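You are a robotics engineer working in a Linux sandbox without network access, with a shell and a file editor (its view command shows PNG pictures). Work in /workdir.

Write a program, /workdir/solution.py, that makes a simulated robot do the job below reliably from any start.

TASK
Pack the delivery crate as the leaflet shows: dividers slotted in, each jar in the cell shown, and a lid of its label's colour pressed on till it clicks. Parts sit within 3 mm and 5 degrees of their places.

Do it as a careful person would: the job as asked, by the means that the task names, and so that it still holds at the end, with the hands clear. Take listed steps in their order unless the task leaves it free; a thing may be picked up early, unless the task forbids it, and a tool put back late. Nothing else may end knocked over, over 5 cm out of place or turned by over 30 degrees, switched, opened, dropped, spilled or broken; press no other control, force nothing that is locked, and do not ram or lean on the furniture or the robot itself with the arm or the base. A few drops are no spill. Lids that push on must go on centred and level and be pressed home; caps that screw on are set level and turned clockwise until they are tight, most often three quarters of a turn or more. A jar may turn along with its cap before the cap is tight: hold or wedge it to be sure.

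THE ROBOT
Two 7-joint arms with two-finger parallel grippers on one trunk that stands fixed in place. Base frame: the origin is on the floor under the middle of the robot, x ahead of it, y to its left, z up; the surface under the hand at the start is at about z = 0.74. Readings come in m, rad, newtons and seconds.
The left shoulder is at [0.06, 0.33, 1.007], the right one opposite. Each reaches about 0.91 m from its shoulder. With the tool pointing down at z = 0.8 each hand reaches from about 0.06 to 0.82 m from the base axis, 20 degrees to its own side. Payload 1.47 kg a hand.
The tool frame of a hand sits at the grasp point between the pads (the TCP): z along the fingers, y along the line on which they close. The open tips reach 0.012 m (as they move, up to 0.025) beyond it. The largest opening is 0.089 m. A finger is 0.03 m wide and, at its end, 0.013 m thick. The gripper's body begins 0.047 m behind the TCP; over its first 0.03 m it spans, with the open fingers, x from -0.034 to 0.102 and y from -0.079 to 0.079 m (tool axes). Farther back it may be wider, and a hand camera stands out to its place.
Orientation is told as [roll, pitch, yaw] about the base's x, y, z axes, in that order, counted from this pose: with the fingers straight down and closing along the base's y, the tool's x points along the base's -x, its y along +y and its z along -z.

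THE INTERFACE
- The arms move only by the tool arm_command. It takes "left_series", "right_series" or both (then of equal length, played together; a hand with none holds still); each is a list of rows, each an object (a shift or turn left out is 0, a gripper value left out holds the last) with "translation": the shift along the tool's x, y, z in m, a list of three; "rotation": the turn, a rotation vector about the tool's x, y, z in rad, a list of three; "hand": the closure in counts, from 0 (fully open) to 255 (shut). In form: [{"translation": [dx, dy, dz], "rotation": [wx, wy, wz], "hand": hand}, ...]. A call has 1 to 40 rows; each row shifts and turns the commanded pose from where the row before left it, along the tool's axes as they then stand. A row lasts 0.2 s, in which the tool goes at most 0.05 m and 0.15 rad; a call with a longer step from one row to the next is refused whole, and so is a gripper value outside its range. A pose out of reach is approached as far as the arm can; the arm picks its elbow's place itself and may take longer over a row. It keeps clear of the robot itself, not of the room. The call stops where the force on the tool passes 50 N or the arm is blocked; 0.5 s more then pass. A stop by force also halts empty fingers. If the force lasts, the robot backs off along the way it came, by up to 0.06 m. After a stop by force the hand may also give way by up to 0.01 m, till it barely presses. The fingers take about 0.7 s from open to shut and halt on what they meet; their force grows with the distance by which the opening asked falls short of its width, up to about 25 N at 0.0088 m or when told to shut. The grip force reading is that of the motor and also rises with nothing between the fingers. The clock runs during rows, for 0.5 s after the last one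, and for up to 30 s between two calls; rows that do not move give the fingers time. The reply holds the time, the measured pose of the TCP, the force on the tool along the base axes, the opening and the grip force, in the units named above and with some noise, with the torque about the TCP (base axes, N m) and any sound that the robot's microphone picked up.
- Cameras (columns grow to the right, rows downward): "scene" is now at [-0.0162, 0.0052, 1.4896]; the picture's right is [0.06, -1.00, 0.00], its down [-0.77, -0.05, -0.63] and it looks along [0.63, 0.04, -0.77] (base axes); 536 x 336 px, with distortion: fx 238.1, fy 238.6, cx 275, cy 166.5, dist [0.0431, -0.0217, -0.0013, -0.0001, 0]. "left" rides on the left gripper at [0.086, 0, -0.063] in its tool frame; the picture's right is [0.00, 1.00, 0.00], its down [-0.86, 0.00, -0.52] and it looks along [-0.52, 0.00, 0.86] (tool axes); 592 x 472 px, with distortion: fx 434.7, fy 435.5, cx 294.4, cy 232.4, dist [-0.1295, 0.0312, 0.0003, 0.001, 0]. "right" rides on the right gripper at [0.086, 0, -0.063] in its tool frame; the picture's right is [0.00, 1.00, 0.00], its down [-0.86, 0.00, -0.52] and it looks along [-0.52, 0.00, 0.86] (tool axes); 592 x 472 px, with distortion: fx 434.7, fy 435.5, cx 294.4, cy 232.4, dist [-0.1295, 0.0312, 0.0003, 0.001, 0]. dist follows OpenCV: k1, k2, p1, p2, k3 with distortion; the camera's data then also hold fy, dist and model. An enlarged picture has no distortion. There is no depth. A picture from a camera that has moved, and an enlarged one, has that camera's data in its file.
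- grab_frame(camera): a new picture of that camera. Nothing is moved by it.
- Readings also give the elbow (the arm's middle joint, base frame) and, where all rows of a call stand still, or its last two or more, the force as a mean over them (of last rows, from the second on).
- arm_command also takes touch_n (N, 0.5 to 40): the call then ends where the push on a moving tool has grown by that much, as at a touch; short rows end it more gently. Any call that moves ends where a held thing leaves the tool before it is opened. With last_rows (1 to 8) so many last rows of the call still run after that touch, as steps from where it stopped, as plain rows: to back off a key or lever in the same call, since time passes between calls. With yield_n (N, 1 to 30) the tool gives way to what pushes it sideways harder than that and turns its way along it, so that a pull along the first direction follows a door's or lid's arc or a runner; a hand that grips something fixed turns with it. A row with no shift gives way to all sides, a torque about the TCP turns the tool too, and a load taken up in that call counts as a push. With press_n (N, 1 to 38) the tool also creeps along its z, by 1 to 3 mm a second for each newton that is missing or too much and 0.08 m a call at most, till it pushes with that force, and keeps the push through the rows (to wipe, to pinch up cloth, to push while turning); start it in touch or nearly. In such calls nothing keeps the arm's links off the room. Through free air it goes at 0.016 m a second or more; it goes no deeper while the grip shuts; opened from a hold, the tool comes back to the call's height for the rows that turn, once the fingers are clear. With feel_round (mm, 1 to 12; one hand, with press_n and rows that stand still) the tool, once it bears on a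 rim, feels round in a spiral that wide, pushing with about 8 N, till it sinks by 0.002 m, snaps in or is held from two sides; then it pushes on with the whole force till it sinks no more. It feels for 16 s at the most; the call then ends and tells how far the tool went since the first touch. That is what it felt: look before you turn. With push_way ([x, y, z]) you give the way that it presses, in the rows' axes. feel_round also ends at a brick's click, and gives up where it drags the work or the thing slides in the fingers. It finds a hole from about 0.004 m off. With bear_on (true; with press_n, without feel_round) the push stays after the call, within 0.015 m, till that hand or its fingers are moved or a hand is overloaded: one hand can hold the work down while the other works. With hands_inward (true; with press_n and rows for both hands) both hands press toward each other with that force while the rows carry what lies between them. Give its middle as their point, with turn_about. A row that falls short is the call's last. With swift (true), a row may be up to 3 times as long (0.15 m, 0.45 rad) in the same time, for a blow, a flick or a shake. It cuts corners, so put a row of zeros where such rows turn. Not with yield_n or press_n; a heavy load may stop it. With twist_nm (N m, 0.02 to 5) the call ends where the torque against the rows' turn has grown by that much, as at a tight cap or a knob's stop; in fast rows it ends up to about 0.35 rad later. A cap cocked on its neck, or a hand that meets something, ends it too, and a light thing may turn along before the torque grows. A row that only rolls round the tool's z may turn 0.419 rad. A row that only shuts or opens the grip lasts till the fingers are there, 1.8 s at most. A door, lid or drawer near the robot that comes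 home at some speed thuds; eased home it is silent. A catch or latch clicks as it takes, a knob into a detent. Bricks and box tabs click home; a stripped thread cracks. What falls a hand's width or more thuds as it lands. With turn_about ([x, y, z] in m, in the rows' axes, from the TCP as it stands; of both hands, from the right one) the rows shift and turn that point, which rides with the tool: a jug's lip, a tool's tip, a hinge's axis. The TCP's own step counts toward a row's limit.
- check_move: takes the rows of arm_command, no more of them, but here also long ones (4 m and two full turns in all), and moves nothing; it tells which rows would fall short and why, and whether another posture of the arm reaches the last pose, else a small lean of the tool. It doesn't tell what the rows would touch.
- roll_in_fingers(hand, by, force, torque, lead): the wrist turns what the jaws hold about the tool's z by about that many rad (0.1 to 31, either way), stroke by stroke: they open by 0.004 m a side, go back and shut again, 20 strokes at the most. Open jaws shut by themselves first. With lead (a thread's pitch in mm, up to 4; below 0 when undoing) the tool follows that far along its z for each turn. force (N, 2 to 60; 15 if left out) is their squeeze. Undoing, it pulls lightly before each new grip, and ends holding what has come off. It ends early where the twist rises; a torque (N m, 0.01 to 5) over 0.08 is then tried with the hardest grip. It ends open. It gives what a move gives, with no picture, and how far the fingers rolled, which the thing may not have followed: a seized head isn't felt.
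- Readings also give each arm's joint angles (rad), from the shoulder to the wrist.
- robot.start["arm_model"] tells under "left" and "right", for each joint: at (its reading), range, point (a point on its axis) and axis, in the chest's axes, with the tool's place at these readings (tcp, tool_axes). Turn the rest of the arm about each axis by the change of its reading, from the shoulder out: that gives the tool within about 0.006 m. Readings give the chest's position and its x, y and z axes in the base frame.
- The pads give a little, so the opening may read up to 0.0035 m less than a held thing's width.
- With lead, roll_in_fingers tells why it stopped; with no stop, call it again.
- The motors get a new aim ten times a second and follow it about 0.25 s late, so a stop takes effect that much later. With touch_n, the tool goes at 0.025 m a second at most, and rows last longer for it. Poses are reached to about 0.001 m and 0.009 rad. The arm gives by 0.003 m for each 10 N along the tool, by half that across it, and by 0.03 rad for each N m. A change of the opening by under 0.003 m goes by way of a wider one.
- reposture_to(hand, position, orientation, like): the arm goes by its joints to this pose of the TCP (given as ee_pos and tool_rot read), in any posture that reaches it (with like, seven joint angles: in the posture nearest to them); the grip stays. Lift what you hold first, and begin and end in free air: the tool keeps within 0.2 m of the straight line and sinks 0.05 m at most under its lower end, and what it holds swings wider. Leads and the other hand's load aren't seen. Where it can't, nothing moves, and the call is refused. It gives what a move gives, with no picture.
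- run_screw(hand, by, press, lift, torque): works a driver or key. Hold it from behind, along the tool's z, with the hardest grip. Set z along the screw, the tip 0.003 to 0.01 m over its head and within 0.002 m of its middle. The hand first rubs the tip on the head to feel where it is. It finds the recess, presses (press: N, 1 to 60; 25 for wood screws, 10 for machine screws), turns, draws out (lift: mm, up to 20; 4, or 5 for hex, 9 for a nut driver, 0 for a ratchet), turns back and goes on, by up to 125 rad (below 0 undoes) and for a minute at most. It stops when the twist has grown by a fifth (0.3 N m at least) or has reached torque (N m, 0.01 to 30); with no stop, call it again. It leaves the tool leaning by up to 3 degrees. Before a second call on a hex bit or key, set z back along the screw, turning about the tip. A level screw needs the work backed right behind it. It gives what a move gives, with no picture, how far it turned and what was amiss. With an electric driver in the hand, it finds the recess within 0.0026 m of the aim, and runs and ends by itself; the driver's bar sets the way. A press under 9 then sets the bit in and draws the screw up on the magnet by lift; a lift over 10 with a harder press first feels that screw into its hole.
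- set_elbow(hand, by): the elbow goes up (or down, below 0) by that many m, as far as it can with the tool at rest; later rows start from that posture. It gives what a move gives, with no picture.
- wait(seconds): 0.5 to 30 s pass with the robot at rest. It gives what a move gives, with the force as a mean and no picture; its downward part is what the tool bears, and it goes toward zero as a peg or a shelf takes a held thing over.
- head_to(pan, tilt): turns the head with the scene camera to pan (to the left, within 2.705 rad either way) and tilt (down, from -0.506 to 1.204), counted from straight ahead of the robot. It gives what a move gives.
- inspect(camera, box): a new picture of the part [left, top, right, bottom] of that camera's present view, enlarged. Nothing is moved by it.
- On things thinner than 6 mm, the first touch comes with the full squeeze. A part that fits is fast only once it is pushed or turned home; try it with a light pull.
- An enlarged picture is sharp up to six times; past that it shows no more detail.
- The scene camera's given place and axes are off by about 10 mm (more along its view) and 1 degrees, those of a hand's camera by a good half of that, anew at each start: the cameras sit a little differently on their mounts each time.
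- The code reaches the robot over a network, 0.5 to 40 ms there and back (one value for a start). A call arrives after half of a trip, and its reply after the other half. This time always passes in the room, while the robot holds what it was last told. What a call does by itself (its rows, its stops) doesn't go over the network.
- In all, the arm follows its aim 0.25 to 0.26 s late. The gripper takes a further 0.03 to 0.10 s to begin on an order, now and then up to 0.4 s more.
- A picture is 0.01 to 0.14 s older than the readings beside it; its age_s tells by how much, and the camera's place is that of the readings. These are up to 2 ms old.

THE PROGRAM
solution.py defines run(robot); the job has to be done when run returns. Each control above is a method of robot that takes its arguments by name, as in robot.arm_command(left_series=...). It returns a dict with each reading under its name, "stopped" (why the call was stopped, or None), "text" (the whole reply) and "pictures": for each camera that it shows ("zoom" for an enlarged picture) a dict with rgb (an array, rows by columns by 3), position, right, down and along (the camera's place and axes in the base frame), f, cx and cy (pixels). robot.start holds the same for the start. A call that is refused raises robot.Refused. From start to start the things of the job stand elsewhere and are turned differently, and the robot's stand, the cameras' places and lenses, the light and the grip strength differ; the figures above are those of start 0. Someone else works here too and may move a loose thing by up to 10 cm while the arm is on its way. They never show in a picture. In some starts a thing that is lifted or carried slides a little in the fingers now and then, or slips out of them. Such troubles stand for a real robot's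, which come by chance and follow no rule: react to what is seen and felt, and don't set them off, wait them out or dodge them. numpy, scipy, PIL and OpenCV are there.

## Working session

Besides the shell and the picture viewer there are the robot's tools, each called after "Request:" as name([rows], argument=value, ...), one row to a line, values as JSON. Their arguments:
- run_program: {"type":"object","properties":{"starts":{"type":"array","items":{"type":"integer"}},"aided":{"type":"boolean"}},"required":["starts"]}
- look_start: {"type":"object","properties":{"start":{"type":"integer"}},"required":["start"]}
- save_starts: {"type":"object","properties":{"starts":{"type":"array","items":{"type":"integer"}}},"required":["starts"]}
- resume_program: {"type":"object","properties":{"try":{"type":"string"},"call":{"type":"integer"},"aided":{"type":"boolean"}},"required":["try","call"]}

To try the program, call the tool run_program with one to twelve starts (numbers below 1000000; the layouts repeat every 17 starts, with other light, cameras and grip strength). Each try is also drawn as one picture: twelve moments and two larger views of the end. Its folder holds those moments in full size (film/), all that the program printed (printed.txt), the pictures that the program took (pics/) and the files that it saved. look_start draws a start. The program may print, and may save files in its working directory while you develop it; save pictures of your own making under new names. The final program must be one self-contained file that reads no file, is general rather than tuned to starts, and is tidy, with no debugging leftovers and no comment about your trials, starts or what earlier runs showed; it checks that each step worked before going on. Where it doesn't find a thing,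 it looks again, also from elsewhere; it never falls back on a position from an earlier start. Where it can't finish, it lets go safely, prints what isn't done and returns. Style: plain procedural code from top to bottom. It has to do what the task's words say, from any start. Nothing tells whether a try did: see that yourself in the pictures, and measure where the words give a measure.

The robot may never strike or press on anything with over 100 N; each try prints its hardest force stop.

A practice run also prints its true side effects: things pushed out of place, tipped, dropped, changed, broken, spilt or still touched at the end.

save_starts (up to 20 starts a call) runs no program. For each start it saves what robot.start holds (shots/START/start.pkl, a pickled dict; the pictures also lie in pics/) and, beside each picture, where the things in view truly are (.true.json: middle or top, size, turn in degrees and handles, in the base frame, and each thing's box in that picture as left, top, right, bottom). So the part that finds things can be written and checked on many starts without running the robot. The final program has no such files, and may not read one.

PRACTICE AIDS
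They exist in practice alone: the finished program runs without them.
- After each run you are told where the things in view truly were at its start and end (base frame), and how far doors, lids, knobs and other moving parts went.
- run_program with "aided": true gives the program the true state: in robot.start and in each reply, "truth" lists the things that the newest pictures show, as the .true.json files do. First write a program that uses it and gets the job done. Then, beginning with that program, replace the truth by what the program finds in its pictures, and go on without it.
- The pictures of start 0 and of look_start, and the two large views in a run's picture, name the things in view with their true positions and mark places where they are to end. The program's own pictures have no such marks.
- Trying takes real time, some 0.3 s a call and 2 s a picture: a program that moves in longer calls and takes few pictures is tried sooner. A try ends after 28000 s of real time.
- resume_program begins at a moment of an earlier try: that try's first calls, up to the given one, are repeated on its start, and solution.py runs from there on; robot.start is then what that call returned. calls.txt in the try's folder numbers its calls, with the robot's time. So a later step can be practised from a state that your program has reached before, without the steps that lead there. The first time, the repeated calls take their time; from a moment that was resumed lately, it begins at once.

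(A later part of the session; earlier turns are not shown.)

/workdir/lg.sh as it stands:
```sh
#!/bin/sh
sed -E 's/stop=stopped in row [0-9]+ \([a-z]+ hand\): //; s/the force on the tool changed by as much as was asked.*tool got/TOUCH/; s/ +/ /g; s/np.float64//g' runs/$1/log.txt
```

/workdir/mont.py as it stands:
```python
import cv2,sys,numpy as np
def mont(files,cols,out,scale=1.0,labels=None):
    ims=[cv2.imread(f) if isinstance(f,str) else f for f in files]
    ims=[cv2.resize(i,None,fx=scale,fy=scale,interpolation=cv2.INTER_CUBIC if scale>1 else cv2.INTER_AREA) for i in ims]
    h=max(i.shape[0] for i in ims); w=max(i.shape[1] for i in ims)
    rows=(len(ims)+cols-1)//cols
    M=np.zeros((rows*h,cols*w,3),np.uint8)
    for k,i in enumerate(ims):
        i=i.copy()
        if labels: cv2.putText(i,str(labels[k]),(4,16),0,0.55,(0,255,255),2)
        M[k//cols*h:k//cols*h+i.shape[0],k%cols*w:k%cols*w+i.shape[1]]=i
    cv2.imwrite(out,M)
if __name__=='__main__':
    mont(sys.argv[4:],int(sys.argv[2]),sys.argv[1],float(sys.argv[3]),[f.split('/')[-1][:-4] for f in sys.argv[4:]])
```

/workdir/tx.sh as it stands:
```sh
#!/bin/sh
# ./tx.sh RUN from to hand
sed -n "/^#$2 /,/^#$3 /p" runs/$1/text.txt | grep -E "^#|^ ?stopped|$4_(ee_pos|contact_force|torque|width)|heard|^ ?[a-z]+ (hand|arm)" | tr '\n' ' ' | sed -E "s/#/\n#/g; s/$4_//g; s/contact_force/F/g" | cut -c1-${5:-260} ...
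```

```bash
cd /workdir; for s in 1020 1023 1026 1028 1030 1032 1034 1035 1029 1025 1021 1024; do echo "== $s"; ./lg.sh 027_start$s | grep -E "TROUBLE|SLIP|meet |CRATE NOW|pin " | cut -c1-110;  ./lg.sh 027_start$s | grep -E "FINAL" | sed -E 's/.*\[//; s/\]//' | awk '{d=sqrt($1*$1+$2*$2); if(d>m)m=d} END {print "final max", m}'; done; ls runs/027_start1020 | head -20
```

```text
== 1020
 845.1 #425 TROUBLE the lid is not where it was None snap
final max 1.6772
== 1023
 877.7 #440 TROUBLE the lid catches on the jar's rim None 
final max 1.74155
== 1026
1029.7 #528 TROUBLE the jar is not where it was None snap
1653.0 #835 TROUBLE the lid catches on the jar's rim None 
final max 1.65801
== 1028
 670.2 #327 TROUBLE the lid catches on the jar's rim None 
 797.6 #390 TROUBLE the lid catches on the jar's rim None 
1276.2 #642 TROUBLE the lid catches on the jar's rim None 
1454.0 #734 TROUBLE the lid catches on the jar's rim None 
final max 1.40207
== 1030
 545.4 #270 TROUBLE the jar is not where it was None 
final max 1.53873
== 1032
 519.2 #250 TROUBLE it did not come to stand where it should stopped in row 18 (left hand): TOUCH 
 537.0 #258 TROUBLE it did not come to stand where it should stopped in row 18 (left hand): TOUCH 
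 558.1 #268 TROUBLE it did not come to stand where it should stopped in row 18 (left hand): TOUCH 
 663.4 #302 TROUBLE the jar is not to be found None 
 755.0 #335 TROUBLE the jar is not to be found None 
1148.8 #531 TROUBLE the lid catches on the jar's rim None 
1654.0 #771 TROUBLE there is no way to grip the lid None snap
2048.1 #953 TROUBLE the lid catches on the jar's rim None 
final max 1.38755
== 1034
 485.3 #244 TROUBLE the jar is not where it was None 
 874.4 #432 pin [ 563.67 -357.05 775.29] 51.56620156177411 18
1303.9 #602 TROUBLE the lid catches on the jar's rim None 
1778.0 #854 TROUBLE something is in the lid's way stopped in row 6 (right hand): TOUCH snap
final max 1.42004
== 1035
 649.1 #322 TROUBLE the lid is not where it was None snap
1195.6 #596 TROUBLE the lid catches on the jar's rim None 
final max 1.61941
== 1029
final max 1.63817
== 1025
 507.0 #258 TROUBLE the jar is not where it was None 
final max 1.49482
== 1021
 451.2 #216 SLIP jar [468.69 184.16 850.45 0.1 0.07 0.13] the held thing left the tool; the commanded pose is 
 451.2 #216 TROUBLE it slipped out of the fingers stopped in row 10 (left hand): the held thing left the tool;
 605.2 #273 meet left [ 521.39 12.92 942.32 101.52 -108.92 50.57] [ 516.24 -22.88 970.73 -107.14 81.82 28.33]
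final max 1.73312
== 1024
 378.8 #180 SLIP short divider [749.11 -37.47 852.77 0.14 -0.13 -88.06] the held thing left the tool; the comm
 378.8 #180 TROUBLE it slipped out of the fingers stopped in row 10 (right hand): the held thing left the tool
 935.5 #446 TROUBLE the lid catches on the jar's rim None 
1149.1 #568 TROUBLE the lid catches on the jar's rim None 
1634.8 #830 TROUBLE the lid catches on the jar's rim None 
1775.3 #909 TROUBLE the lid catches on the jar's rim None 
final max 1.68882
calls.txt
film
film.png
log.txt
pics
printed.txt
shots_0079.pkl
shots_0231.pkl
shots_0386.pkl
shots_0508.pkl
shots_0638.pkl
shots_0755.pkl
solution.py
states.pkl
text.txt
```

```bash
cd /workdir; ./lg.sh 027_start1032 | awk '$1>470 && $1<900' | grep -vE "found lid|tray|short \[" | cut -c1-200
```

```text
 476.4 #228 down [ 0.31 0.23 0.3 -0.19 -0.07 0.06] False True ool got F=[0.0, 0.2, 0.6] T=[0.0, -0.01, -0.06] w=51.2 g=27 
 485.0 #234 crate [-0.55 0.09 0.02] [0.93 0.86]
 485.0 #234 thing jar [ 0.12 0.81 0.03 -0. 0. 0. ] [0.6 0.63] z 748.0
 485.0 #234 PLACED jar green [-0.81 0.51 0.09 -0. -0. ] 1.0 0.0
 491.6 #236 thing jar [-0.82 0.51 1.32 -0. -0. 0. ] [0.99] z 743.3
 491.6 #236 grasp jar red left [500.18 326.51 813.42] lean 0 yaw 135 room 8.0
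 498.9 #240 thing jar [ 0.35 -0.46 1.41 -0. -0. 0. ] [0.99] z 744.7
 505.9 #244 shut [-0.78 0.55 0.73] stop=None F=[0.18, 0.38, 0.19] T=[0.0, -0.04, 0.01] w=51.4 g=28 
 511.7 #248 held [ 1.42 -1.23 -0.38 -1.1 -1.1 0. ] [0.52 0.34]
 511.7 #248 crate [ 0.48 0.07 -0.02] [0.91 0.65]
 519.2 #250 down [ 0.98 -0.33 25.45 -0.15 0.01 -0.17] True False got F=[-0.1, 0.2, 0.3] T=[-0.05, -0.04, -0.01] w=45.9 g=27 
 519.2 #250 TROUBLE it did not come to stand where it should stopped in row 18 (left hand): TOUCH 
 525.0 #253 crate [ 0.26 0.06 -0. ] [0.94]
 529.1 #256 held [ 0.08 0.08 -0.21 -0.01 -0.01 0. ] [0.44 0.46]
 529.1 #256 crate [-0.22 -0.02 0.02] [0.89 0.69]
 537.0 #258 down [-0.39 -1.06 25.24 -0.3 -0.01 -0.06] True False l got F=[0.6, -0.6, 0.6] T=[-0.06, 0.03, -0.04] w=45.9 g=27 
 537.0 #258 TROUBLE it did not come to stand where it should stopped in row 18 (left hand): TOUCH 
 542.8 #261 crate [ 0.22 0.02 -0.01] [0.94]
 549.8 #266 held [ 0.26 -0.1 0.03 -0.33 -0.34 0. ] [0.44 0.34]
 549.8 #266 crate [-0.11 -0.02 0.02] [0.89 0.77]
 558.1 #268 down [-0.32 0.11 25.52 -0.24 0.05 -0.06] True False ool got F=[-1.0, 0.0, 0.5] T=[-0.04, 0.01, 0.0] w=45.9 g=27 
 558.1 #268 TROUBLE it did not come to stand where it should stopped in row 18 (left hand): TOUCH 
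 580.8 #277 crate [ 0.03 0.02 -0.02] [0.94]
 617.7 #291 found jar blue 0.83 [822. 143.]
 617.7 #291 found jar green 0.71 [744. 350.]
 617.7 #291 found jar yellow 0.68 [729. 452.]
 617.7 #291 found jar red 0.65 [504. 332.]
 617.7 #291 found jar yellow 0.63 [477. 176.]
 617.7 #291 found jar red 0.63 [603. 272.]
 663.4 #302 TROUBLE the jar is not to be found None 
 677.1 #304 crate [ 0.09 -0.02 -0.01] [0.95]
 709.1 #324 found jar blue 0.80 [822. 140.]
 709.1 #324 found jar yellow 0.71 [729. 452.]
 709.1 #324 found jar green 0.71 [744. 350.]
 709.1 #324 found jar red 0.71 [501. 332.]
 709.1 #324 found jar red 0.63 [603. 272.]
 709.1 #324 found jar yellow 0.55 [480. 176.]
 755.0 #335 TROUBLE the jar is not to be found None 
 768.2 #337 crate [-0. 0.01 -0. ] [0.95]
 796.3 #353 found jar blue 0.79 [822. 140.]
 796.3 #353 found jar green 0.71 [744. 350.]
 796.3 #353 found jar yellow 0.68 [729. 452.]
 796.3 #353 found jar red 0.66 [504. 332.]
 796.3 #353 found jar red 0.63 [603. 272.]
 796.3 #353 found jar yellow 0.62 [477. 176.]
 829.8 #355 thing jar [-0.87 -0.12 1.29 -0. -0. 0. ] [0.97] z 743.3
 829.8 #355 grasp jar red left [602.13 271.88 813.39] lean 0 yaw 135 room 8.0
 837.2 #359 thing jar [ 0.28 -0.54 1.48 -0. -0. 0. ] [0.96] z 744.8
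 844.3 #363 shut [-0.3 -0.27 0.22] stop=None F=[0.1, 0.11, 0.0] T=[0.0, -0.03, -0.01] w=52.0 g=28 
 849.9 #367 held [ 0.03 -0.61 -0.47 -0.11 -0.12 -0. ] [0.94 0.94]
 849.9 #367 crate [-0.21 -0.06 0.01] [0.94 0.68]
 862.3 #374 down [ 0.44 -0.56 0.72 -0.02 0.13 0.04] False True l got F=[0.1, -0.3, 0.2] T=[-0.03, -0.02, 0.01] w=52.0 g=28 
 871.4 #380 crate [-0.17 -0.1 0.12] [0.89 0.92]
 871.4 #380 thing jar [ 0.4 0.94 0.04 -0. 0. 0. ] [0.74 0.58] z 748.0
 871.4 #380 PLACED jar red [-0.36 0.68 0.09 -0. -0. ] 0.8 0.0
 876.8 #382 thing jar [ 0.26 -0.47 1.59 -0. -0. 0. ] [1.] z 743.6
 876.8 #382 grasp jar yellow left [477.26 175.53 813.69] lean 0 yaw 135 room 8.0
 883.8 #386 thing jar [ 0.1 -0.65 1.73 -0. -0. 0. ] [1.] z 745.3
 890.7 #390 shut [-0.48 0.98 1.47] stop=None F=[-0.19, 0.02, 0.09] T=[-0.01, 0.01, 0.04] w=51.5 g=28 
 895.2 #394 held [-0.42 -0.05 -0.65 -0.13 -0.15 -0. ] [0.87 0.93]
 895.2 #394 crate [ 0.2 0.11 -0.09] [0.91 0.74]
```

```bash
cd /workdir; ./lg.sh 027_start1032 | awk '$1>1440 && $1<1850' | grep -vE "found lid|tray|short \[" | cut -c1-160; echo; ./lg.sh 027_start1034 | awk '$1>1730 && $1<1880' | grep -vE "found lid|tray|short \[" | cut -c1-160
```

```text
1447.5 #686 thing jar [ 0.68 0.41 0.19 0. -0. 0. ] [1.] z 741.6
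1455.0 #690 shut [-0.66 -1.2 0.82] stop=None F=[0.14, 0.07, 0.06] T=[-0.02, -0.04, 0.01] w=52.2 g=28 
1462.3 #694 held [-0.25 -0.25 -1.1 -0.19 -0.21 0. ] [0.87 0.93]
1462.3 #694 crate [-0.24 0.11 0.1 ] [0.9 0.81]
1476.7 #701 down [ 0.3 0.11 0.53 0.17 -0.04 0.15] False True l got F=[-0.2, 0.6, 1.5] T=[-0.04, 0.01, -0.03] w=52.2 g=28 
1484.0 #707 crate [ 0.09 -0.14 -0.06] [0.93 0.9 ]
1484.0 #707 thing jar [ 0.12 0.5 0.03 -0. -0. 0. ] [0.75 0.84] z 748.0
1484.0 #707 PLACED jar yellow [-0.82 0.46 0.08 0. -0. ] 0.9 0.0
1490.4 #709 thing jar [-3. -0.87 0.96 -0. -0. 0. ] [0.93] z 743.0
1490.4 #709 grasp jar green left [741. 349.13 813.06] lean 0 yaw 135 room 8.0
1500.0 #713 thing jar [ 0.43 -0.99 1.64 -0. -0. 0. ] [0.99] z 744.6
1507.0 #717 shut [ 0.47 -0.3 0.64] stop=None F=[-0.67, -0.22, 1.23] T=[-0.01, 0.07, -0.01] w=51.4 g=28 
1513.6 #721 held [-0.37 -0.13 -0.07 -0.2 -0.2 0. ] [0.72 0.89]
1513.6 #721 crate [-0.07 0.11 0.04] [0.87 0.85]
1525.2 #725 down [ 0.14 -0.28 0.79 0.01 0.15 0. ] False True l got F=[-0.2, 0.2, -0.4] T=[0.0, -0.04, -0.03] w=51.4 g=28 
1532.5 #731 crate [ 0.03 0.03 -0.01] [0.73 0.88]
1532.5 #731 thing jar [ 0.79 0.36 0.06 -0. 0. 0. ] [0.73 0.83] z 748.1
1532.5 #731 PLACED jar green [-0.11 0.74 0.1 0. 0. ] 0.8 0.0
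1545.0 #734 moved [ 1.99 0.92 0.68 1.11 -0.33 0. ] [0.83] [0.35] 0.00
1545.0 #734 thing lid [ 3.33 2.77 0.36 0.55 -0.44 0. ] [0.83] z 742.4
1545.0 #734 shove lid [ 471.33 -457.23 742.36 0.55 -0.44 0. ] [0.87 0.5 0. ] 0.023 right [ 429.59 -481.81 753.86] 1.7075472925031877e-06
1561.9 #739 from [-0. 0.3 0.48]
1563.0 #740 shoved [ 0.7 0.6 -0.52] stopped in row 3 (right hand): TOUCH
1570.8 #744 thing lid [ 0.23 0.33 0.45 0.52 -0.23 0. ] [0.84] z 742.8
1570.8 #744 shove lid [ 471.56 -456.9 742.8 1.07 -0.67 0. ] [0.87 0.5 0. ] 0.023 right [ 429.81 -481.48 754.3 ] 0.0
1589.6 #749 from [ 0.1 -0. 0.2]
1591.4 #750 shoved [11.4 6.6 1.2] stopped in row 6 (right hand): TOUCH
1600.8 #754 thing lid [-5.53 -3.16 0.96 0.57 -0.47 -0. ] [0.86] z 743.8
1600.8 #754 shove lid [ 472.17 -456.51 743.76 1.64 -1.14 -0. ] [0.87 0.5 0. ] 0.023 right [ 430.42 -481.09 755.26] 0.0
1620.2 #759 from [ 0.2 -0.05 0.34]
1621.9 #760 shoved [10.4 5.35 0.64] stopped in row 6 (right hand): TOUCH
1631.9 #764 thing lid [-5.03 -2.21 0.68 0.54 -0.21 0. ] [0.88] z 744.4
1631.9 #764 shove lid [ 471.93 -455.95 744.44 2.17 -1.34 0. ] [0.87 0.5 0. ] 0.023 right [ 430.18 -480.52 755.94] 0.0
1648.6 #769 from [ 0.51 -0.23 0.81]
1651.3 #770 shoved [25.01 14.37 1.01] None
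1654.0 #771 TROUBLE there is no way to grip the lid None snap
1660.9 #776 crate [ 0.07 0.07 -0.01] [0.88]
1727.7 #800 grasp lid green right [ 491.02 -444.52 768.65] lean 0 yaw -142 room 4.1
1751.4 #807 shut [-0.35 0.25 0.87] stop=None F=[0.05, 0.03, -0.08] T=[-0.01, 0.0, 0.02] w=54.7 g=28 
1764.8 #815 crate [-0.39 -0.06 0.14] [0.89 0.9 ]
1764.8 #815 thing jar [ 0.1 0.06 0.01 -0. 0. 0. ] [0.64 0.61] z 748.1
1776.8 #821 held [-0.14 -0.32 -0.64 -0.14 0.18 -0. ] [0.86]
1776.8 #821 crate [ 0.37 0.09 -0.19] [0.87 0.88]
1786.0 #825 press [0. 0.] [ 0.06 0.32 -0.38 -0.01 0.09 -0.14] w=54.7 g=28 {'heard': 'snap'}
1787.5 #826 press 12 [ 0.56 0.82 -0.78] .02, -0.01, 0.03] w=54.7 g=28 
1795.2 #832 crate [ 0.13 0.32 -0.01] [0.9 0.89]
1795.2 #832 thing lid [ 0.16 -0.25 -0.03 0. 0. 0. ] [0.93 0.93] z 816.0
1795.2 #832 PLACED lid green [-0.75 1.51 0.02 0. 0. ] 1.7 0.0
1795.2 #832 grasp lid green right [482.08 53.37 839.47] lean 0 yaw -143 room 3.8
1808.2 #836 thing lid [-0.16 -0.13 -0.01 0. -0. -0. ] [0.87] z 816.0
1815.2 #840 shut [0.97 0.41 0.77] stop=None F=[0.04, -0.25, -0.07] T=[-0.04, 0.0, -0.03] w=54.5 g=28 
1822.5 #847 down [-0.19 0.7 0.21 -0.06 -0.05 -0. ] False True ol got F=[-0.6, 0.5, 0.6] T=[0.02, -0.01, 0.03] w=54.5 g=28 
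1831.3 #853 crate [ 0.05 -0.01 0.05] [0.88 0.85]
1831.3 #853 thing lid [ 0.45 0.13 -0.03 0. 0. -0. ] [0.95 0.94] z 816.0
1831.3 #853 PLACED lid green [-0.8 0.26 0.02 0. 0. ] 0.8 0.0
1838.7 #855 thing lid [-2.84 2.85 -0.28 2. -1.2 -0. ] [0.91] z 741.7
1838.7 #855 grasp lid yellow right [ 570.16 -370.15 765.22] lean 0 yaw -135 room 8.0
1847.0 #859 thing lid [ 1.12 0.91 2.06 -0.52 0.18 -0. ] [0.89] z 743.8

1733.8 #833 crate [-0.07 0.05 0.04] [0.86 0.85]
1733.8 #833 thing lid [-0.03 0.94 0. -0. 0. 0. ] [0.85 0.96] z 816.0
1733.8 #833 PLACED lid blue [1.23 0.21 0.1 0. 0. ] 1.2 0.0
1744.8 #837 thing lid [-0.5 0.82 -1.21 1.24 -1.63 -0. ] [0.96] z 740.8
1744.8 #837 grasp lid yellow right [ 659.5 -531.18 764.29] lean 0 yaw -135 room 8.0
1753.8 #841 thing lid [-0.1 -0.34 0.12 -0.22 0.38 0. ] [0.94] z 740.9
1760.9 #845 shut [-0.65 0.41 0.18] stop=None F=[-0.13, -0.13, 1.57] T=[0.0, -0.03, 0.0] w=54.9 g=23 
1773.0 #852 moved [ 0.21 0.27 12.06 -8.37 8.61 -0.05] [0.44] [0.17] 0.00
1773.0 #852 held [ 0.24 0.29 11.42 -8.42 8.42 0. ] [0.44]
1773.0 #852 crate [-0.16 -0.02 -0.08] [0.61 0.83]
1778.0 #854 TROUBLE something is in the lid's way stopped in row 6 (right hand): TOUCH snap
1782.8 #857 crate [0.1 0.13 0. ] [0.85]
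1788.3 #860 crate [-0.06 -0.24 0.02] [0.75 0.77]
1788.3 #860 thing jar [1.61 0.83 0.01 0. 0. 0. ] [0.75 0.82] z 748.0
1803.0 #868 moved [ 0.58 0.74 -3.5 7.14 -7.37 0.03] [0.91] [0.36] 0.00
1803.0 #868 held [ 0.33 0.66 -5.01 7.85 -7.85 -0. ] [0.91]
1803.0 #868 crate [-0.06 0.08 -0.05] [0.48 0.84]
1811.5 #872 press [0. 0.] [-0.24 0.09 8.58 0.09 0. -0.21] .02, 0.03, -0.02] w=54.3 g=22 
1815.8 #875 press [0. 0.] [ 0.06 0.39 8.68 0.09 0. -0.21] [-0.02, 0.0, 0.0] w=54.3 g=23 
1822.5 #881 press [0. 0.] [-0.04 0.99 8.28 0.01 0.08 -0.09] .0, -0.03, -0.05] w=54.3 g=23 
1828.5 #884 press [-0. 0.] [-0.54 0.39 0.38 0.01 0.08 -0.09] .03, 0.01, -0.02] w=54.3 g=22 
1831.3 #885 press 12 [-0.54 0.69 -0.72] w=54.3 g=22 {'heard': 'snap'}
1838.9 #891 crate [ 0.19 -0.07 0.04] [0.73 0.85]
1838.9 #891 thing lid [ 0.23 0.57 0. 0. 0. -0. ] [0.88 0.96] z 816.0
1838.9 #891 PLACED lid yellow [ 2.46 -0.51 0.1 0. 0. ] 2.5 0.0
1838.9 #891 grasp lid yellow right [533.36 -14.69 839.5 ] lean 0 yaw -136 room 2.7
1852.9 #895 thing lid [ 0.13 -0.05 -0.01 0. -0. -0. ] [0.81] z 816.0
1860.0 #899 shut [-0.66 0.19 1.37] stop=None F=[-0.01, 0.1, 0.26] T=[-0.03, -0.02, -0.02] w=54.4 g=23 
1864.1 #902 down [ 0.36 0.22 -0.1 0.12 0.28 -0. ] False True ol got F=[0.0, -0.1, 0.8] T=[-0.07, 0.02, 0.01] w=54.4 g=23 
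1874.1 #908 crate [0.18 0.12 0.05] [0.71 0.87]
1874.1 #908 thing lid [-0.06 0.64 -0.03 -0. 0. 0. ] [0.93 0.95] z 816.0
1874.1 #908 PLACED lid yellow [ 0.92 -0.16 0.07 0. 0. ] 0.9 0.0
```

```bash
cd /workdir; ./lg.sh 027_start1032 | grep -E "stray|TROUBLE|grasp jar" | cut -c1-200 | head -60; ./tx.sh 027_start1032 243 251 left 200; cat lo.py; cat sh2.py | head -50
```

```text
 391.5 #186 grasp jar blue left [488.97 464.77 811.93] lean 0 yaw 135 room 8.0
 443.2 #212 grasp jar green left [660.01 174.9 813.1 ] lean 0 yaw 135 room 8.0
 491.6 #236 grasp jar red left [500.18 326.51 813.42] lean 0 yaw 135 room 8.0
 519.2 #250 TROUBLE it did not come to stand where it should stopped in row 18 (left hand): TOUCH 
 537.0 #258 TROUBLE it did not come to stand where it should stopped in row 18 (left hand): TOUCH 
 558.1 #268 TROUBLE it did not come to stand where it should stopped in row 18 (left hand): TOUCH 
 617.7 #291 stray places jar [934. 477.] [851. 372.] [498. 342.] [351. 378.] [503. 325.] [504. 332.]
 663.4 #302 stray jar [ 602.89 271.93 834.81 -135.9 -117.05 0.29] [1. 1. 1. 1. 1.] 0.19
 663.4 #302 stray jar [602. 272.51 743.81 0.69 0.2 81.48] [1. 1. 1. 1. 1.] 0.88
 663.4 #302 stray jar [503.1 331.49 743.44 -0.18 -0.58 -0. ] [0.8 0.78 1. 1. 1. ] 0.68
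 663.4 #302 stray jar [502.18 331.77 834.43 179.82 0. 0.91] [0.8 0.78 1. 1. 1. ] 0.20
 663.4 #302 TROUBLE the jar is not to be found None 
 709.1 #324 stray places jar [935. 477.] [850. 373.] [498. 342.] [333. 311.] [507. 324.] [ 916. -169.] [ 892. -229.] [503. 325.] [501. 332.]
 755.0 #335 stray jar [ 602.73 271.7 835.19 -43.8 -173.96 -0.45] [1. 1. 1. 1. 1.] 0.16
 755.0 #335 stray jar [601.9 272.38 744.19 0.84 -0.39 151.73] [1. 1. 1. 1. 1.] 0.79
 755.0 #335 stray jar [503.1 331.48 743.75 -0.03 -0.55 -0. ] [1. 0.71 1. 1. 1. ] 0.66
 755.0 #335 stray jar [502.22 331.53 834.75 179.97 0. 0.87] [1. 0.71 1. 1. 1. ] 0.19
 755.0 #335 TROUBLE the jar is not to be found None 
 796.3 #353 stray places jar [935. 478.] [850. 372.] [498. 342.] [518. 324.] [410. 364.] [383. -75.] [ 342. -106.] [503. 325.] [504. 332.]
 829.8 #355 grasp jar red left [602.13 271.88 813.39] lean 0 yaw 135 room 8.0
 876.8 #382 grasp jar yellow left [477.26 175.53 813.69] lean 0 yaw 135 room 8.0
1148.8 #531 TROUBLE the lid catches on the jar's rim None 
1239.5 #585 stray jar [ 503.21 331.44 834.69 -169.44 -60.04 1.3 ] [1. 1. 0.8 0.94 1. ] 0.24
1239.5 #585 stray jar [501.84 331.33 743.7 0.23 0.85 39.01] [1. 1. 0.8 0.94 1. ] 0.79
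1239.5 #585 stray jar [410.28 369.74 739.07 3.73 -1.21 0. ] [0.17 0.2 0.25 0.19 0.11] 0.20
1239.5 #585 stray jar [ 408.36 363.83 829.86 -176.26 -0.01 -1.86] [0.17 0.2 0.25 0.19 0.11] 0.10
1239.5 #585 grasp jar red left [501.84 331.33 813.8 ] lean 0 yaw 137 room 8.0
1298.5 #611 grasp jar blue left [820.66 143.02 817.06] lean 25 yaw 135 room 8.0
1343.6 #632 grasp jar blue left [616.81 258.92 815.28] lean 0 yaw 135 room 8.0
1384.8 #655 grasp jar blue right [478.67 -87.1 818.12] lean 0 yaw -136 room 7.1
1435.1 #680 grasp jar yellow left [729.95 451.36 811.55] lean 0 yaw 135 room 8.0
1490.4 #709 grasp jar green left [741. 349.13 813.06] lean 0 yaw 135 room 8.0
1654.0 #771 TROUBLE there is no way to grip the lid None snap
1682.4 #789 stray places lid [331. 124.] [337. 127.] [ 479. -434.] [339. 44.] [ 493. -433.] [ 923. -201.] [ 502. -430.] [ 491. -445.] [ 492. -448.]
1727.7 #800 stray lid [ 490.95 -444.57 745.22 -4.59 4.12 -148.13] [0.79 0.81 0.57 0.74 0.57] 0.35
1727.7 #800 stray lid [ 491.94 -445.05 758.11 48.19 -169.52 -4.18] [0.77 0.78 0.58 0.78 0.53] -0.00
1727.7 #800 stray lid [ 491.02 -444.52 745.15 2.59 3.72 0.01] [0.8 0.81 0.59 0.74 0.57] 0.35
1727.7 #800 stray lid [ 491.89 -445.17 757.96 -177.44 0.02 5.61] [0.74 0.8 0.6 0.78 0.51] -0.03
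2048.1 #953 TROUBLE the lid catches on the jar's rim None 

#243 arm_command {'series': 9, 'touch_n': 2}  ee_pos: [0.4996, 0.3263, 0.8165] F: [0.5, 0.2, -0.3] torque: [-0.03, 0.02, -0.01] width: 0.0641 
#244 arm_command {'series': 3}  ee_pos: [0.4998, 0.3264, 0.8169] F: [0.6, -0.3, -0.4] torque: [0.0, -0.04, 0.01] width: 0.0514 
#245 arm_command {'series': 11}  ee_pos: [0.5001, 0.3253, 0.9216] F: [0.7, -0.5, -0.9] torque: [-0.01, 0.03, 0.0] width: 0.0459 
#246 arm_command {'series': 12}  ee_pos: [0.5469, -0.0193, 0.9215] F: [-0.3, -0.3, -0.9] torque: [-0.02, 0.01, -0.01] width: 0.0459 
#247 inspect {'camera': 'scene', 'box': [227, 136, 348, 215]}  
#248 grab_frame {'camera': 'left'}  
#249 reposture_to {'hand': 'left', 'position': [0.5484232094342261, -0.018571177299673742, 0.9105520567806765], 'orientation': [0.00013575238520080468, -0.02674179980992908, 2.3379307885159655], 'like
#250 arm_command {'series': 22, 'touch_n': 2}  ee_pos: [0.5494, -0.0189, 0.846] F: [-0.1, 0.2, 0.3] torque: [-0.05, -0.04, -0.01] width: 0.0459 stopped in row 18 (left hand): the force on the tool cha
#251 arm_command {'series': 9}  

import glob,pickle,time,json,sys,os
for f in sorted(glob.glob('/workdir/src/*.py')): exec(compile(open(f).read(),f,'exec'))
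from mont import mont
np.set_printoptions(precision=2,suppress=True,linewidth=200)
def reset(): known['balance']={c:np.ones(3) for c in CAMERAS}; known['mount']={c:np.zeros(6) for c in('left','right','scene')}; known['offset']={c:np.zeros(6) for c in SIDE}
reset()
def shots(run,lo=0,hi=10**9):
    S=[]
    for f in sorted(glob.glob(f'/workdir/runs/{run}/shots_*.pkl')):
        if int(f[-8:-4])<lo: continue
        fh=open(f,'rb')
        while fh.peek(1):
            for s in pickle.load(fh):
                if lo<=s[6]<=hi: s[0]['rgb']=cv2.imdecode(np.frombuffer(s[0]['rgb'],np.uint8),1); S.append(s)
        if int(f[-8:-4])>hi: break
    return S
def load(run,lo=0,hi=10**9):
    V=[]
    for k,s in enumerate(shots(run,lo,hi)):
        if len(s)>4: known.update(pickle.loads(s[4]))
        v=make_view(*s[:3]); v['tag']=s[3]; v['raw']=s[0]['rgb']; v['n']=k; v['reading']=s[2]; v['snap']=s[4] if len(s)>4 else None; v['truth']=s[5] if len(s)>5 else None; v['call']=s[6] if len(s)>6 else None; V.append(v)
    return V
def truth(start): return json.load(open(f'/workdir/shots/{start%17}/pics/000_scene.true.json'))['things']
def bgr(v): return v['raw'][...,::-1].copy()
def draw(im,v,shape,pose,col=(255,0,255),bl=()):
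    for p in edge_points(v,shape,pose,eye_of(v),bl)[1]:
        x,y=np.round(p).astype(int); im[y,x]=col
    return im

def restore(v):
    known.update(pickle.loads(v['snap'])); known['reading']=v['reading']
def log(*a): print(*a)
def six(p): return np.r_[p[:3, 3] * 1e3, rotvec(p[:3, :3]) / DEG]
def diff(a, b): return np.r_[(a[:3, 3] - b[:3, 3]) * 1e3, rotvec(a[:3, :3] @ b[:3, :3].T) / DEG]

def wb(run):
    """white balance for an old run"""
    known['balance']={c:np.ones(3) for c in CAMERAS}
    V=load(run,1,140 if run=='020_start175' else 62); restore(V[-1]); known['balance']={c:np.ones(3) for c in CAMERAS}
    balance_colours([v for v in V if v['tag'] in('zc','cal')],known['crate']['pose'])
# python3 sh2.py RUN scale cols call call ...   shows views by call number with known things drawn
from lo import *
import re; N=[int(n) for c in sys.argv[4:] for n in re.findall(r'\d+',c)]; S=shots(sys.argv[1],min(N),max(N)); ims=[];labs=[]
calls=[c for c in sys.argv[4:]]
for s in S:
    if str(s[6]) in calls or str(s[6])+'d' in calls or any('-' in c and int(c.split('-')[0])<=s[6]<=int(c.split('-')[1]) for c in calls):
        known.update(pickle.loads(s[4])); known['reading']=s[2]; v=make_view(*s[:3]); im=s[0]['rgb'][...,::-1].copy()
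        if str(s[6])+'d' in calls:
            for t in known['things']:
                if t['kind']=='leaflet': continue
                p=held_pose() if known['held'] and known['held']['thing'] is t else t['pose']
                try: draw(im,v,crate_shape if t['kind']=='crate' else KINDS[t['kind']]['shape'],p,bl=solids(p,t))
                except Exception as e: print(e)
        ims.append(im); labs.append('%d %s'%(s[6],s[3]))
mont(ims,int(sys.argv[3]),'tmp/a.png',float(sys.argv[2]),labs)
```

```bash
cd /workdir && wc -l src/*.py && cat src/60_track.py
```

```text
   152 src/10_base.py
   133 src/20_pictures.py
   149 src/30_fit.py
   140 src/35_shapes.py
   226 src/40_find.py
   323 src/45_plan.py
   182 src/50_motion.py
   179 src/60_track.py
   119 src/62_stray.py
   155 src/65_survey.py
   243 src/70_take.py
   122 src/75_put.py
   151 src/80_run.py
  2274 total
# ---------------------------------------------------------------- keeping track of things
# A thing is a dict with its kind and pose, its colour if it has one, and its place in the crate once it is packed.
# A part that has fallen or is not where it was is marked as astray.

def things_of(*kinds):
    return [thing for thing in known["things"] if thing["kind"] in kinds]


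def loose(kind, colour=None):
    return [thing for thing in things_of(kind) if thing.get("colour") == colour and "place" not in thing]


def packed(kind):
    return [thing for thing in things_of(kind) if "place" in thing]


def among(thing, things):
    return any(thing is other for other in things)


def is_held(thing):
    return known["held"] is not None and known["held"]["thing"] is thing


def boxes_of(thing):
    return [] if thing.get("astray") else KINDS[thing["kind"]]["boxes"](held_pose() if is_held(thing) else thing["pose"])


def solids(near, skip=None):
    """The boxes of the known things round a pose, which may hide what is there."""
    return [one for thing in known["things"] if thing is not skip and (near is None or is_held(thing) or apart(thing["pose"], near) < 0.2)
            for one in boxes_of(thing)]


def in_crate(points):
    return (np.abs(apply(inverse(known["crate"]["pose"]), points)[..., :2]) < (CRATE_L / 2, CRATE_W / 2)).all(-1)


def move_thing(moved, pose):
    """Notes a thing's new pose; what is packed goes with the crate."""
    change = pose @ inverse(moved["pose"])
    for thing in known["things"]:
        if thing is moved or (moved is known["crate"] and "place" in thing):
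            thing["pose"] = change @ thing["pose"]


def refit_crate(views):
    """Follows a small shift of the crate; the views must show it about where it was."""
    def lids_agree(pose):
        # Little shows of a full crate, but its lids have to move with it.
        return sum(match_scores(views, lid["colour"], lid_shape, lid["pose"], [pose @ inverse(crate["pose"]) @ lid["pose"]], gap=2.5)[0]
                   for lid in packed("lid")) / 8

    crate = known["crate"]
    pose, shares = follow(views, "wood", crate_shape, crate["pose"], ON_TABLE, solids(crate["pose"], crate),
                          around(crate["pose"], 0.012, 0.002), 1.5, bonus=lids_agree)
    log('  crate', diff(pose, crate["pose"])[[0, 1, 5]], np.array(shares))  #dev
    if max(shares) < 0.55:
        raise Trouble("the crate is not where it was")
    move_thing(crate, pose)


def seek_crate(view):
    """Finds the crate again, wherever it has been moved."""
    try:
        refit_crate([view])
    except Trouble:
        pose, before = find_crate(view)[0], known["crate"]["pose"]
        move_thing(known["crate"], pose @ flat(0, 0, 0, 0 if pose[:3, 0] @ before[:3, 0] > 0 else np.pi))
        log('  CRATE NOW', six(known["crate"]["pose"]))  #dev
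        refit_crate([view])


def refit_trays(views):
    """Measures the trays' rims more finely where the views show enough of them."""
    for tray in things_of("tray"):
        pose, shares = refit(views, "glass", tray_shape, tray["pose"], ON_TABLE, solids(None), (8, 4, 2, 1.5))
        if max(shares) > 0.5:
            log('  tray', diff(pose, tray["pose"])[[0, 1, 5]], np.array(shares))  #dev
            tray["pose"] = pose


def refit_thing(views, thing, search=0.012):
    """Measures a standing part, which the views must show about where it was, and returns the share of its edges that fit."""
    kind, pose, inside = thing["kind"], thing["pose"], "place" in thing
    name, shape, blockers = thing.get("colour", "any"), KINDS[kind]["shape"], solids(pose, thing)
    if kind in ROUND:
        if inside and kind == "jar":
            # In the crate's shade the shiny label loses its colour.
            name, shape = "glass", jar_shape
        tilt = 0.05 if kind == "lid" and not inside else 1e-4
        spread = [0.004, 0.004, 1e-4 if inside else 0.002, tilt, tilt, 1e-4]
    else:
        spread, search = [0.002, 0.002, 0.0002, 0.003, 0.004 if inside else 0.001, 0.01], 0.003
    pose, shares = follow(views, name, shape, pose, spread, blockers, around(pose, search, search / 14), 1.2 if name == "glass" else 2.5)
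    log('  thing', kind, diff(pose, thing["pose"]), np.array(shares), 'z %.1f' % (pose[2, 3] * 1e3))  #dev
    if max(shares) < (0.3 if name in COLOURS and kind == "jar" else 0.5 if kind in ROUND or views[0]["camera"] in SIDE else 0.72):
        raise Trouble(f"the {kind} is not where it was")
    thing["pose"] = pose
    return max(shares)


def refit_held(views):
    """Measures how the held thing sits in the fingers, between which it may have slid or swung."""
    held = known["held"]
    thing, tool = held["thing"], tool_of(held["hand"])
    pose, pads = tool @ held["hold"], tool @ frame(UP * 0.012)
    name, shape, blockers = thing.get("colour", "any"), KINDS[thing["kind"]]["shape"], solids(pose, thing)
    # The crate behind a divider has edges that run the same way, so its colour has to count as well.
    far, swing, starts, weight = (0.021, 60, 8, 1) if thing["kind"] in DIVIDERS else (0.014, 20, 1, 0)
    steps = np.linspace(-far, far, 29)
    slid = [frame((x, 0, z)) @ turn for turn in [frame(axes=rot((0, angle * DEG, 0))) for angle in range(-swing, swing + 1, 2)]
            for x in steps for z in steps]
    best = follow(views, name, shape, pose, [0.003, 0.0003, 0.003, 0.002, 0.03, 0.003], blockers,
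                  pads @ np.array(slid) @ inverse(pads) @ pose, 2.0, pads, starts, lambda pose: weight * on_colour(views, thing, pose))
    log('  held', six(inverse(pose) @ best[0]), np.array(best[1]))  #dev
    if max(best[1]) < 0.3 or weight * on_colour(views, thing, best[0]) < 0:
        raise Trouble(f"the {thing['kind']} cannot be made out in the fingers")
    held["hold"] = inverse(tool) @ best[0]


def misplacement(thing):
    """How far a packed thing is from its place, and by what angle it is tilted or turned."""
    miss = inverse(known["crate"]["pose"] @ thing["place"]) @ thing["pose"]
    turn = 0 if thing["kind"] in ROUND else abs(wrap(yaw_of(miss), np.pi))
    return np.linalg.norm(miss[:3, 3]), max(tilt_of(miss), turn)


def note_rack(view):
    """Follows the rack by the dividers that stand in it."""
    def share_of(thing):
        try:
            return refit_thing([view], thing)
        except Trouble:
            return 0

    rack = things_of("rack")[0]
    waiting = [thing for kind in DIVIDERS for thing in loose(kind) if not thing.get("astray")]
    if sum(share_of(thing) < 0.85 for thing in waiting) > 1:
        moves = np.array(around(rack["pose"], 0.11, 0.002, np.arange(-6, 7, 3) * DEG)) @ inverse(rack["pose"])
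        scores = sum(match_scores([view], "any", KINDS[thing["kind"]]["shape"], thing["pose"], moves @ thing["pose"],
                                  solids(thing["pose"], thing), 1.0) for thing in waiting)
        before = [thing["pose"] for thing in waiting + [rack]]
        for thing in waiting + [rack]:
            thing["pose"] = moves[scores.argmax()] @ thing["pose"]
        log('  rack moved?', six(moves[scores.argmax()]), scores.max() / len(waiting))  #dev
        if any(share_of(thing) < 0.85 for thing in waiting):
            for thing, pose in zip(waiting + [rack], before):
                thing["pose"] = pose


def note_round(views):
    """Notes the loose jars and lids that the views show standing, and returns those that may be a stray one."""
    unseen = [thing for thing in things_of(*ROUND) if "place" not in thing and not thing.get("astray")]
    crate, sightings = known["crate"]["pose"], []
    blockers = [one for thing in known["things"] if not among(thing, unseen) for one in boxes_of(thing)]
    blockers.append(box(crate, (-CRATE_L / 2, -CRATE_W / 2, 0), (CRATE_L / 2, CRATE_W / 2, CRATE_FLOOR + 0.002)))
    for kind in ROUND:
        new = []
        for colour, pose in find_round(views, kind, TABLE + TRAY_FLOOR / 2, blockers):
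            old = [thing for thing in loose(kind, colour) if among(thing, unseen) and apart(thing["pose"], pose) < 0.03]
            if old:
                old[0]["pose"], unseen = pose, [thing for thing in unseen if thing is not old[0]]
            else:
                new.append({"kind": kind, "colour": colour, "pose": pose})
        for find in new:
            if any(apart(find["pose"], thing["pose"]) < 0.04 for thing in things_of(*ROUND) if not thing.get("astray") and not among(thing, unseen)):
                continue
            alike = [thing for thing in things_of(kind) if thing["colour"] == find["colour"]]
            moved = [thing for thing in alike if among(thing, unseen) and apart(thing["pose"], find["pose"]) < 0.12]
            if any(thing.get("astray") for thing in alike):
                sightings.append(find)
            elif moved:
                moved[0]["pose"], unseen = find["pose"], [thing for thing in unseen if thing is not moved[0]]
            elif len(alike) < 2:
                known["things"].append(find)
    return sightings
```

```bash
cd /workdir && cat src/62_stray.py && cat build.sh lo.py
```

```text
# ---------------------------------------------------------------- finding a part that has gone astray

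def covered(view, boxes):
    """Which pixels the boxes cover."""
    mask, eye = np.zeros(view["rgb"].shape[:2], np.uint8), eye_of(view)
    for one in boxes:
        corners = points_in([one], 10)
        if apply(inverse(eye), corners)[:, 2].min() > 0.01:
            cv2.fillConvexPoly(mask, cv2.convexHull(project(view, corners).round().astype(np.int32)), 1)
    return cv2.dilate(mask, np.ones((5, 5))) > 0


def evidence(view, thing):
    """How much each pixel's colour speaks for a part being there, from -1 to 1. Where other things are, it says little."""
    colour = thing.get("colour")
    if colour is None:
        image = (channel(view, "board") - 0.25) / 0.2
    else:
        image = (channel(view, colour + " tint") - (0.12 if colour in ("red", "yellow") else 0.05)) / 0.03
    image = image.clip(-1, 1)
    for other in known["things"]:
        if other is not thing:
            alike = other["kind"] in ("leaflet", "jar") or (other["kind"] != "crate" and other.get("colour") == colour)
            cover = covered(view, boxes_of(other))
            image[cover] = image[cover].clip(-0.3, 0.2 if alike else 1)
    image[covered(view, hands_in(view))] = 0
    return image


def stray_places(views, thing):
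    """The places on the table where the views show a patch of a part's colour that no known thing accounts for."""
    places, face = [], np.prod(sorted(KINDS[thing["kind"]]["size"])[1:])
    for view in views:
        patches = cv2.morphologyEx((evidence(view, thing) > 0.5).astype(np.uint8), cv2.MORPH_OPEN, np.ones((3, 3)))
        _, _, stats, middles = cv2.connectedComponentsWithStats(cv2.morphologyEx(patches, cv2.MORPH_CLOSE, np.ones((7, 7))))
        for area, place in zip(stats[1:, 4], on_level(view, middles, TABLE + 0.03)[1:]):
            area = area * np.sum((place - eye_of(view)[:3, 3]) ** 2) / view["focal"].prod()
            if 0.06 * face < area < 1.5 * face and 0.33 < place[0] < 0.95 and abs(place[1]) < 0.68:
                places.append(flat(*place[:2], TABLE))
    return places


def skin_of(kind):
    """Points on a part's coloured surface, counted from its middle, and their outward normals scaled by area."""
    length, _, high = KINDS[kind]["size"]
    if kind in DIVIDERS:
        grid = level_grid((0.007 - length / 2, 0.0035 - high / 2), (length / 2, high / 2), 0.007, 0)[:, ::2].reshape(-1, 3)
        faces = [(grid[:, [0, 2, 1]] + (0, s * THICK / 2, 0), (0, s * 0.014 * 0.007, 0)) for s in (-1, 1)]
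        faces += [(grid[:int(length / 0.014 + 0.5)] * (1, 0, 0) + s * UP * high / 2, s * UP * 0.014 * THICK) for s in (-1, 1)]
    else:
        ring = arc(1, 0, 0, 2 * np.pi, 0, 0, 21)[1:, :3]
        levels, deep = (np.linspace(BAND_LOW, BAND_HIGH, 9)[1::2], 0.0075) if kind == "jar" else ([LID_H / 2], LID_H)
        faces = [(ring * length / 2 + UP * (z - high / 2), ring * deep * length * np.pi / 20) for z in levels]
        if kind == "lid":
            faces += [(ring * LID_R * share ** 0.5 + s * UP * high / 2, s * UP * np.pi * LID_R ** 2 / 40)
                      for share in (0.25, 0.75) for s in (-1, 1)]
    return np.vstack([points for points, _ in faces]), np.vstack([np.broadcast_to(normal, points.shape) for points, normal in faces])


def on_colour(views, thing, pose):
    """How well a part at a pose lies on its own colour in the views, from -1 to 1."""
    skin = apply(pose, skin_of(thing["kind"])[0] + UP * KINDS[thing["kind"]]["size"][2] / 2)
    return np.mean([sample(evidence(view, thing), project(view, skin)) for view in views])


def rough_pose(views, thing, guess):
    """The pose, any way round, in which a part covers most of its colour: the best of a crowd of guesses that narrows down."""
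    points, normals = skin_of(thing["kind"])
    images, chance = [evidence(view, thing) for view in views], np.random.default_rng(0)
    places = chance.uniform((-0.06, -0.06, 0), (0.06, 0.06, 0.1), (6000, 3)) + (*guess[:2, 3], TABLE)
    turns = Rotation.random(len(places), chance)
    for spread in np.geomspace(0.012, 0.0006, 14):
        axes, score = turns.as_matrix(), 0
        skin = points @ axes.transpose(0, 2, 1) + places[:, None]
        for view, image in zip(views, images):
            shown = (np.einsum("kij,ki->kj", axes, unit(eye_of(view)[:3, 3] - places)) @ normals.T).clip(0)
            pixels = project(view, skin)
            score += (shown * in_picture(view, pixels) * sample(cv2.GaussianBlur(image, (0, 0), 400 * spread), pixels)).sum(1)
        best = np.argsort(-score + (skin[..., 2].min(1) < TABLE - 0.004))[:100]
        chosen, stir = np.repeat(best, 12), spread * (np.arange(1200) % 12 > 0)[:, None]
        places = places[chosen] + stir * chance.normal(size=(1200, 3))
        turns = Rotation.from_rotvec(30 * stir * chance.normal(size=(1200, 3))) * turns[chosen]
    return frame(places[0], turns[0].as_matrix()) @ frame(-UP * KINDS[thing["kind"]]["size"][2] / 2)


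def fine_pose(views, thing, rough):
    """The share of edges and the pose of a part that is fitted from a rough pose, with the right end up."""
    kind, name, blockers = thing["kind"], thing.get("colour", "any"), solids(rough, thing)
    middle = frame(UP * (ROUND[kind]["seen"] if kind in ROUND else HIGH / 2))
    tries = []
    for turn in (0, np.pi):
        pose = rough @ middle @ frame(axes=rot((turn, 0, 0))) @ inverse(middle)
        pose, shares = refit(views, name, KINDS[kind]["shape"], pose, [0.003] * 3 + [0.1] * 3, blockers, (8, 6, 4, 2, 1.5), pose @ middle)
        # Which end is up shows in a divider's notches, a jar's foot and rim, and a lid's hollow.
        if kind == "lid":
            sign = 0.35 if pose[2, 2] > 0 else match_scores(views, "wood", hollow_shape, pose, [pose], blockers, 2.0)[0]
        elif kind == "jar":
            sign = sum(match_scores(views, *end, pose, [pose], blockers, 1.2)[0] for end in (("any", foot_shape), ("glass", jar_shape)))
        else:
            sign = np.mean(shares)
        log('  stray', kind, six(pose), np.array(shares), '%.2f' % sign)  #dev
        tries.append((sign, np.mean(shares), pose))
    return max(tries, key=lambda one: one[0])[1:]


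def find_stray(views, thing, guess):
    """Measures a part that stands at a guessed place or lies any way round near it."""
    kind, roughs = thing["kind"], [rough_pose(views, thing, guess)]
    if kind in ROUND:
        roughs.append(flat(*guess[:2, 3], TABLE + TRAY_FLOOR / 2))
    share, pose = max((fine_pose(views, thing, rough) for rough in roughs), key=lambda one: one[0])
    points = apply(pose, KINDS[kind]["points"])
    inside = np.any([(np.abs(apply(inverse(at), points)) < half + 0.002).all(1) for at, half in solids(None, thing)], 0)
    if share < 0.4 or inside.mean() > 0.4:
        raise Trouble(f"the {kind} is not to be found")
    thing["pose"] = pose
    thing.pop("guess", None)


#!/bin/sh
# ./build.sh [extra main]  = dev build;  ./build.sh final = without the dev lines
cd /workdir
if [ "$1" = final ]; then cat src/*.py | grep -v '#dev$' > solution.py; else cat src/*.py dev.py $1 > solution.py; fi
python3 -m py_compile solution.py
import glob,pickle,time,json,sys,os
for f in sorted(glob.glob('/workdir/src/*.py')): exec(compile(open(f).read(),f,'exec'))
from mont import mont
np.set_printoptions(precision=2,suppress=True,linewidth=200)
def reset(): known['balance']={c:np.ones(3) for c in CAMERAS}; known['mount']={c:np.zeros(6) for c in('left','right','scene')}; known['offset']={c:np.zeros(6) for c in SIDE}
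reset()
def shots(run,lo=0,hi=10**9):
    S=[]
    for f in sorted(glob.glob(f'/workdir/runs/{run}/shots_*.pkl')):
        if int(f[-8:-4])<lo: continue
        fh=open(f,'rb')
        while fh.peek(1):
            for s in pickle.load(fh):
                if lo<=s[6]<=hi: s[0]['rgb']=cv2.imdecode(np.frombuffer(s[0]['rgb'],np.uint8),1); S.append(s)
        if int(f[-8:-4])>hi: break
    return S
def load(run,lo=0,hi=10**9):
    V=[]
    for k,s in enumerate(shots(run,lo,hi)):
        if len(s)>4: known.update(pickle.loads(s[4]))
        v=make_view(*s[:3]); v['tag']=s[3]; v['raw']=s[0]['rgb']; v['n']=k; v['reading']=s[2]; v['snap']=s[4] if len(s)>4 else None; v['truth']=s[5] if len(s)>5 else None; v['call']=s[6] if len(s)>6 else None; V.append(v)
    return V
def truth(start): return json.load(open(f'/workdir/shots/{start%17}/pics/000_scene.true.json'))['things']
def bgr(v): return v['raw'][...,::-1].copy()
def draw(im,v,shape,pose,col=(255,0,255),bl=()):
    for p in edge_points(v,shape,pose,eye_of(v),bl)[1]:
        x,y=np.round(p).astype(int); im[y,x]=col
    return im

def restore(v):
    known.update(pickle.loads(v['snap'])); known['reading']=v['reading']
def log(*a): print(*a)
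def six(p): return np.r_[p[:3, 3] * 1e3, rotvec(p[:3, :3]) / DEG]
def diff(a, b): return np.r_[(a[:3, 3] - b[:3, 3]) * 1e3, rotvec(a[:3, :3] @ b[:3, :3].T) / DEG]

def wb(run):
    """white balance for an old run"""
    known['balance']={c:np.ones(3) for c in CAMERAS}
    V=load(run,1,140 if run=='020_start175' else 62); restore(V[-1]); known['balance']={c:np.ones(3) for c in CAMERAS}
    balance_colours([v for v in V if v['tag'] in('zc','cal')],known['crate']['pose'])
```

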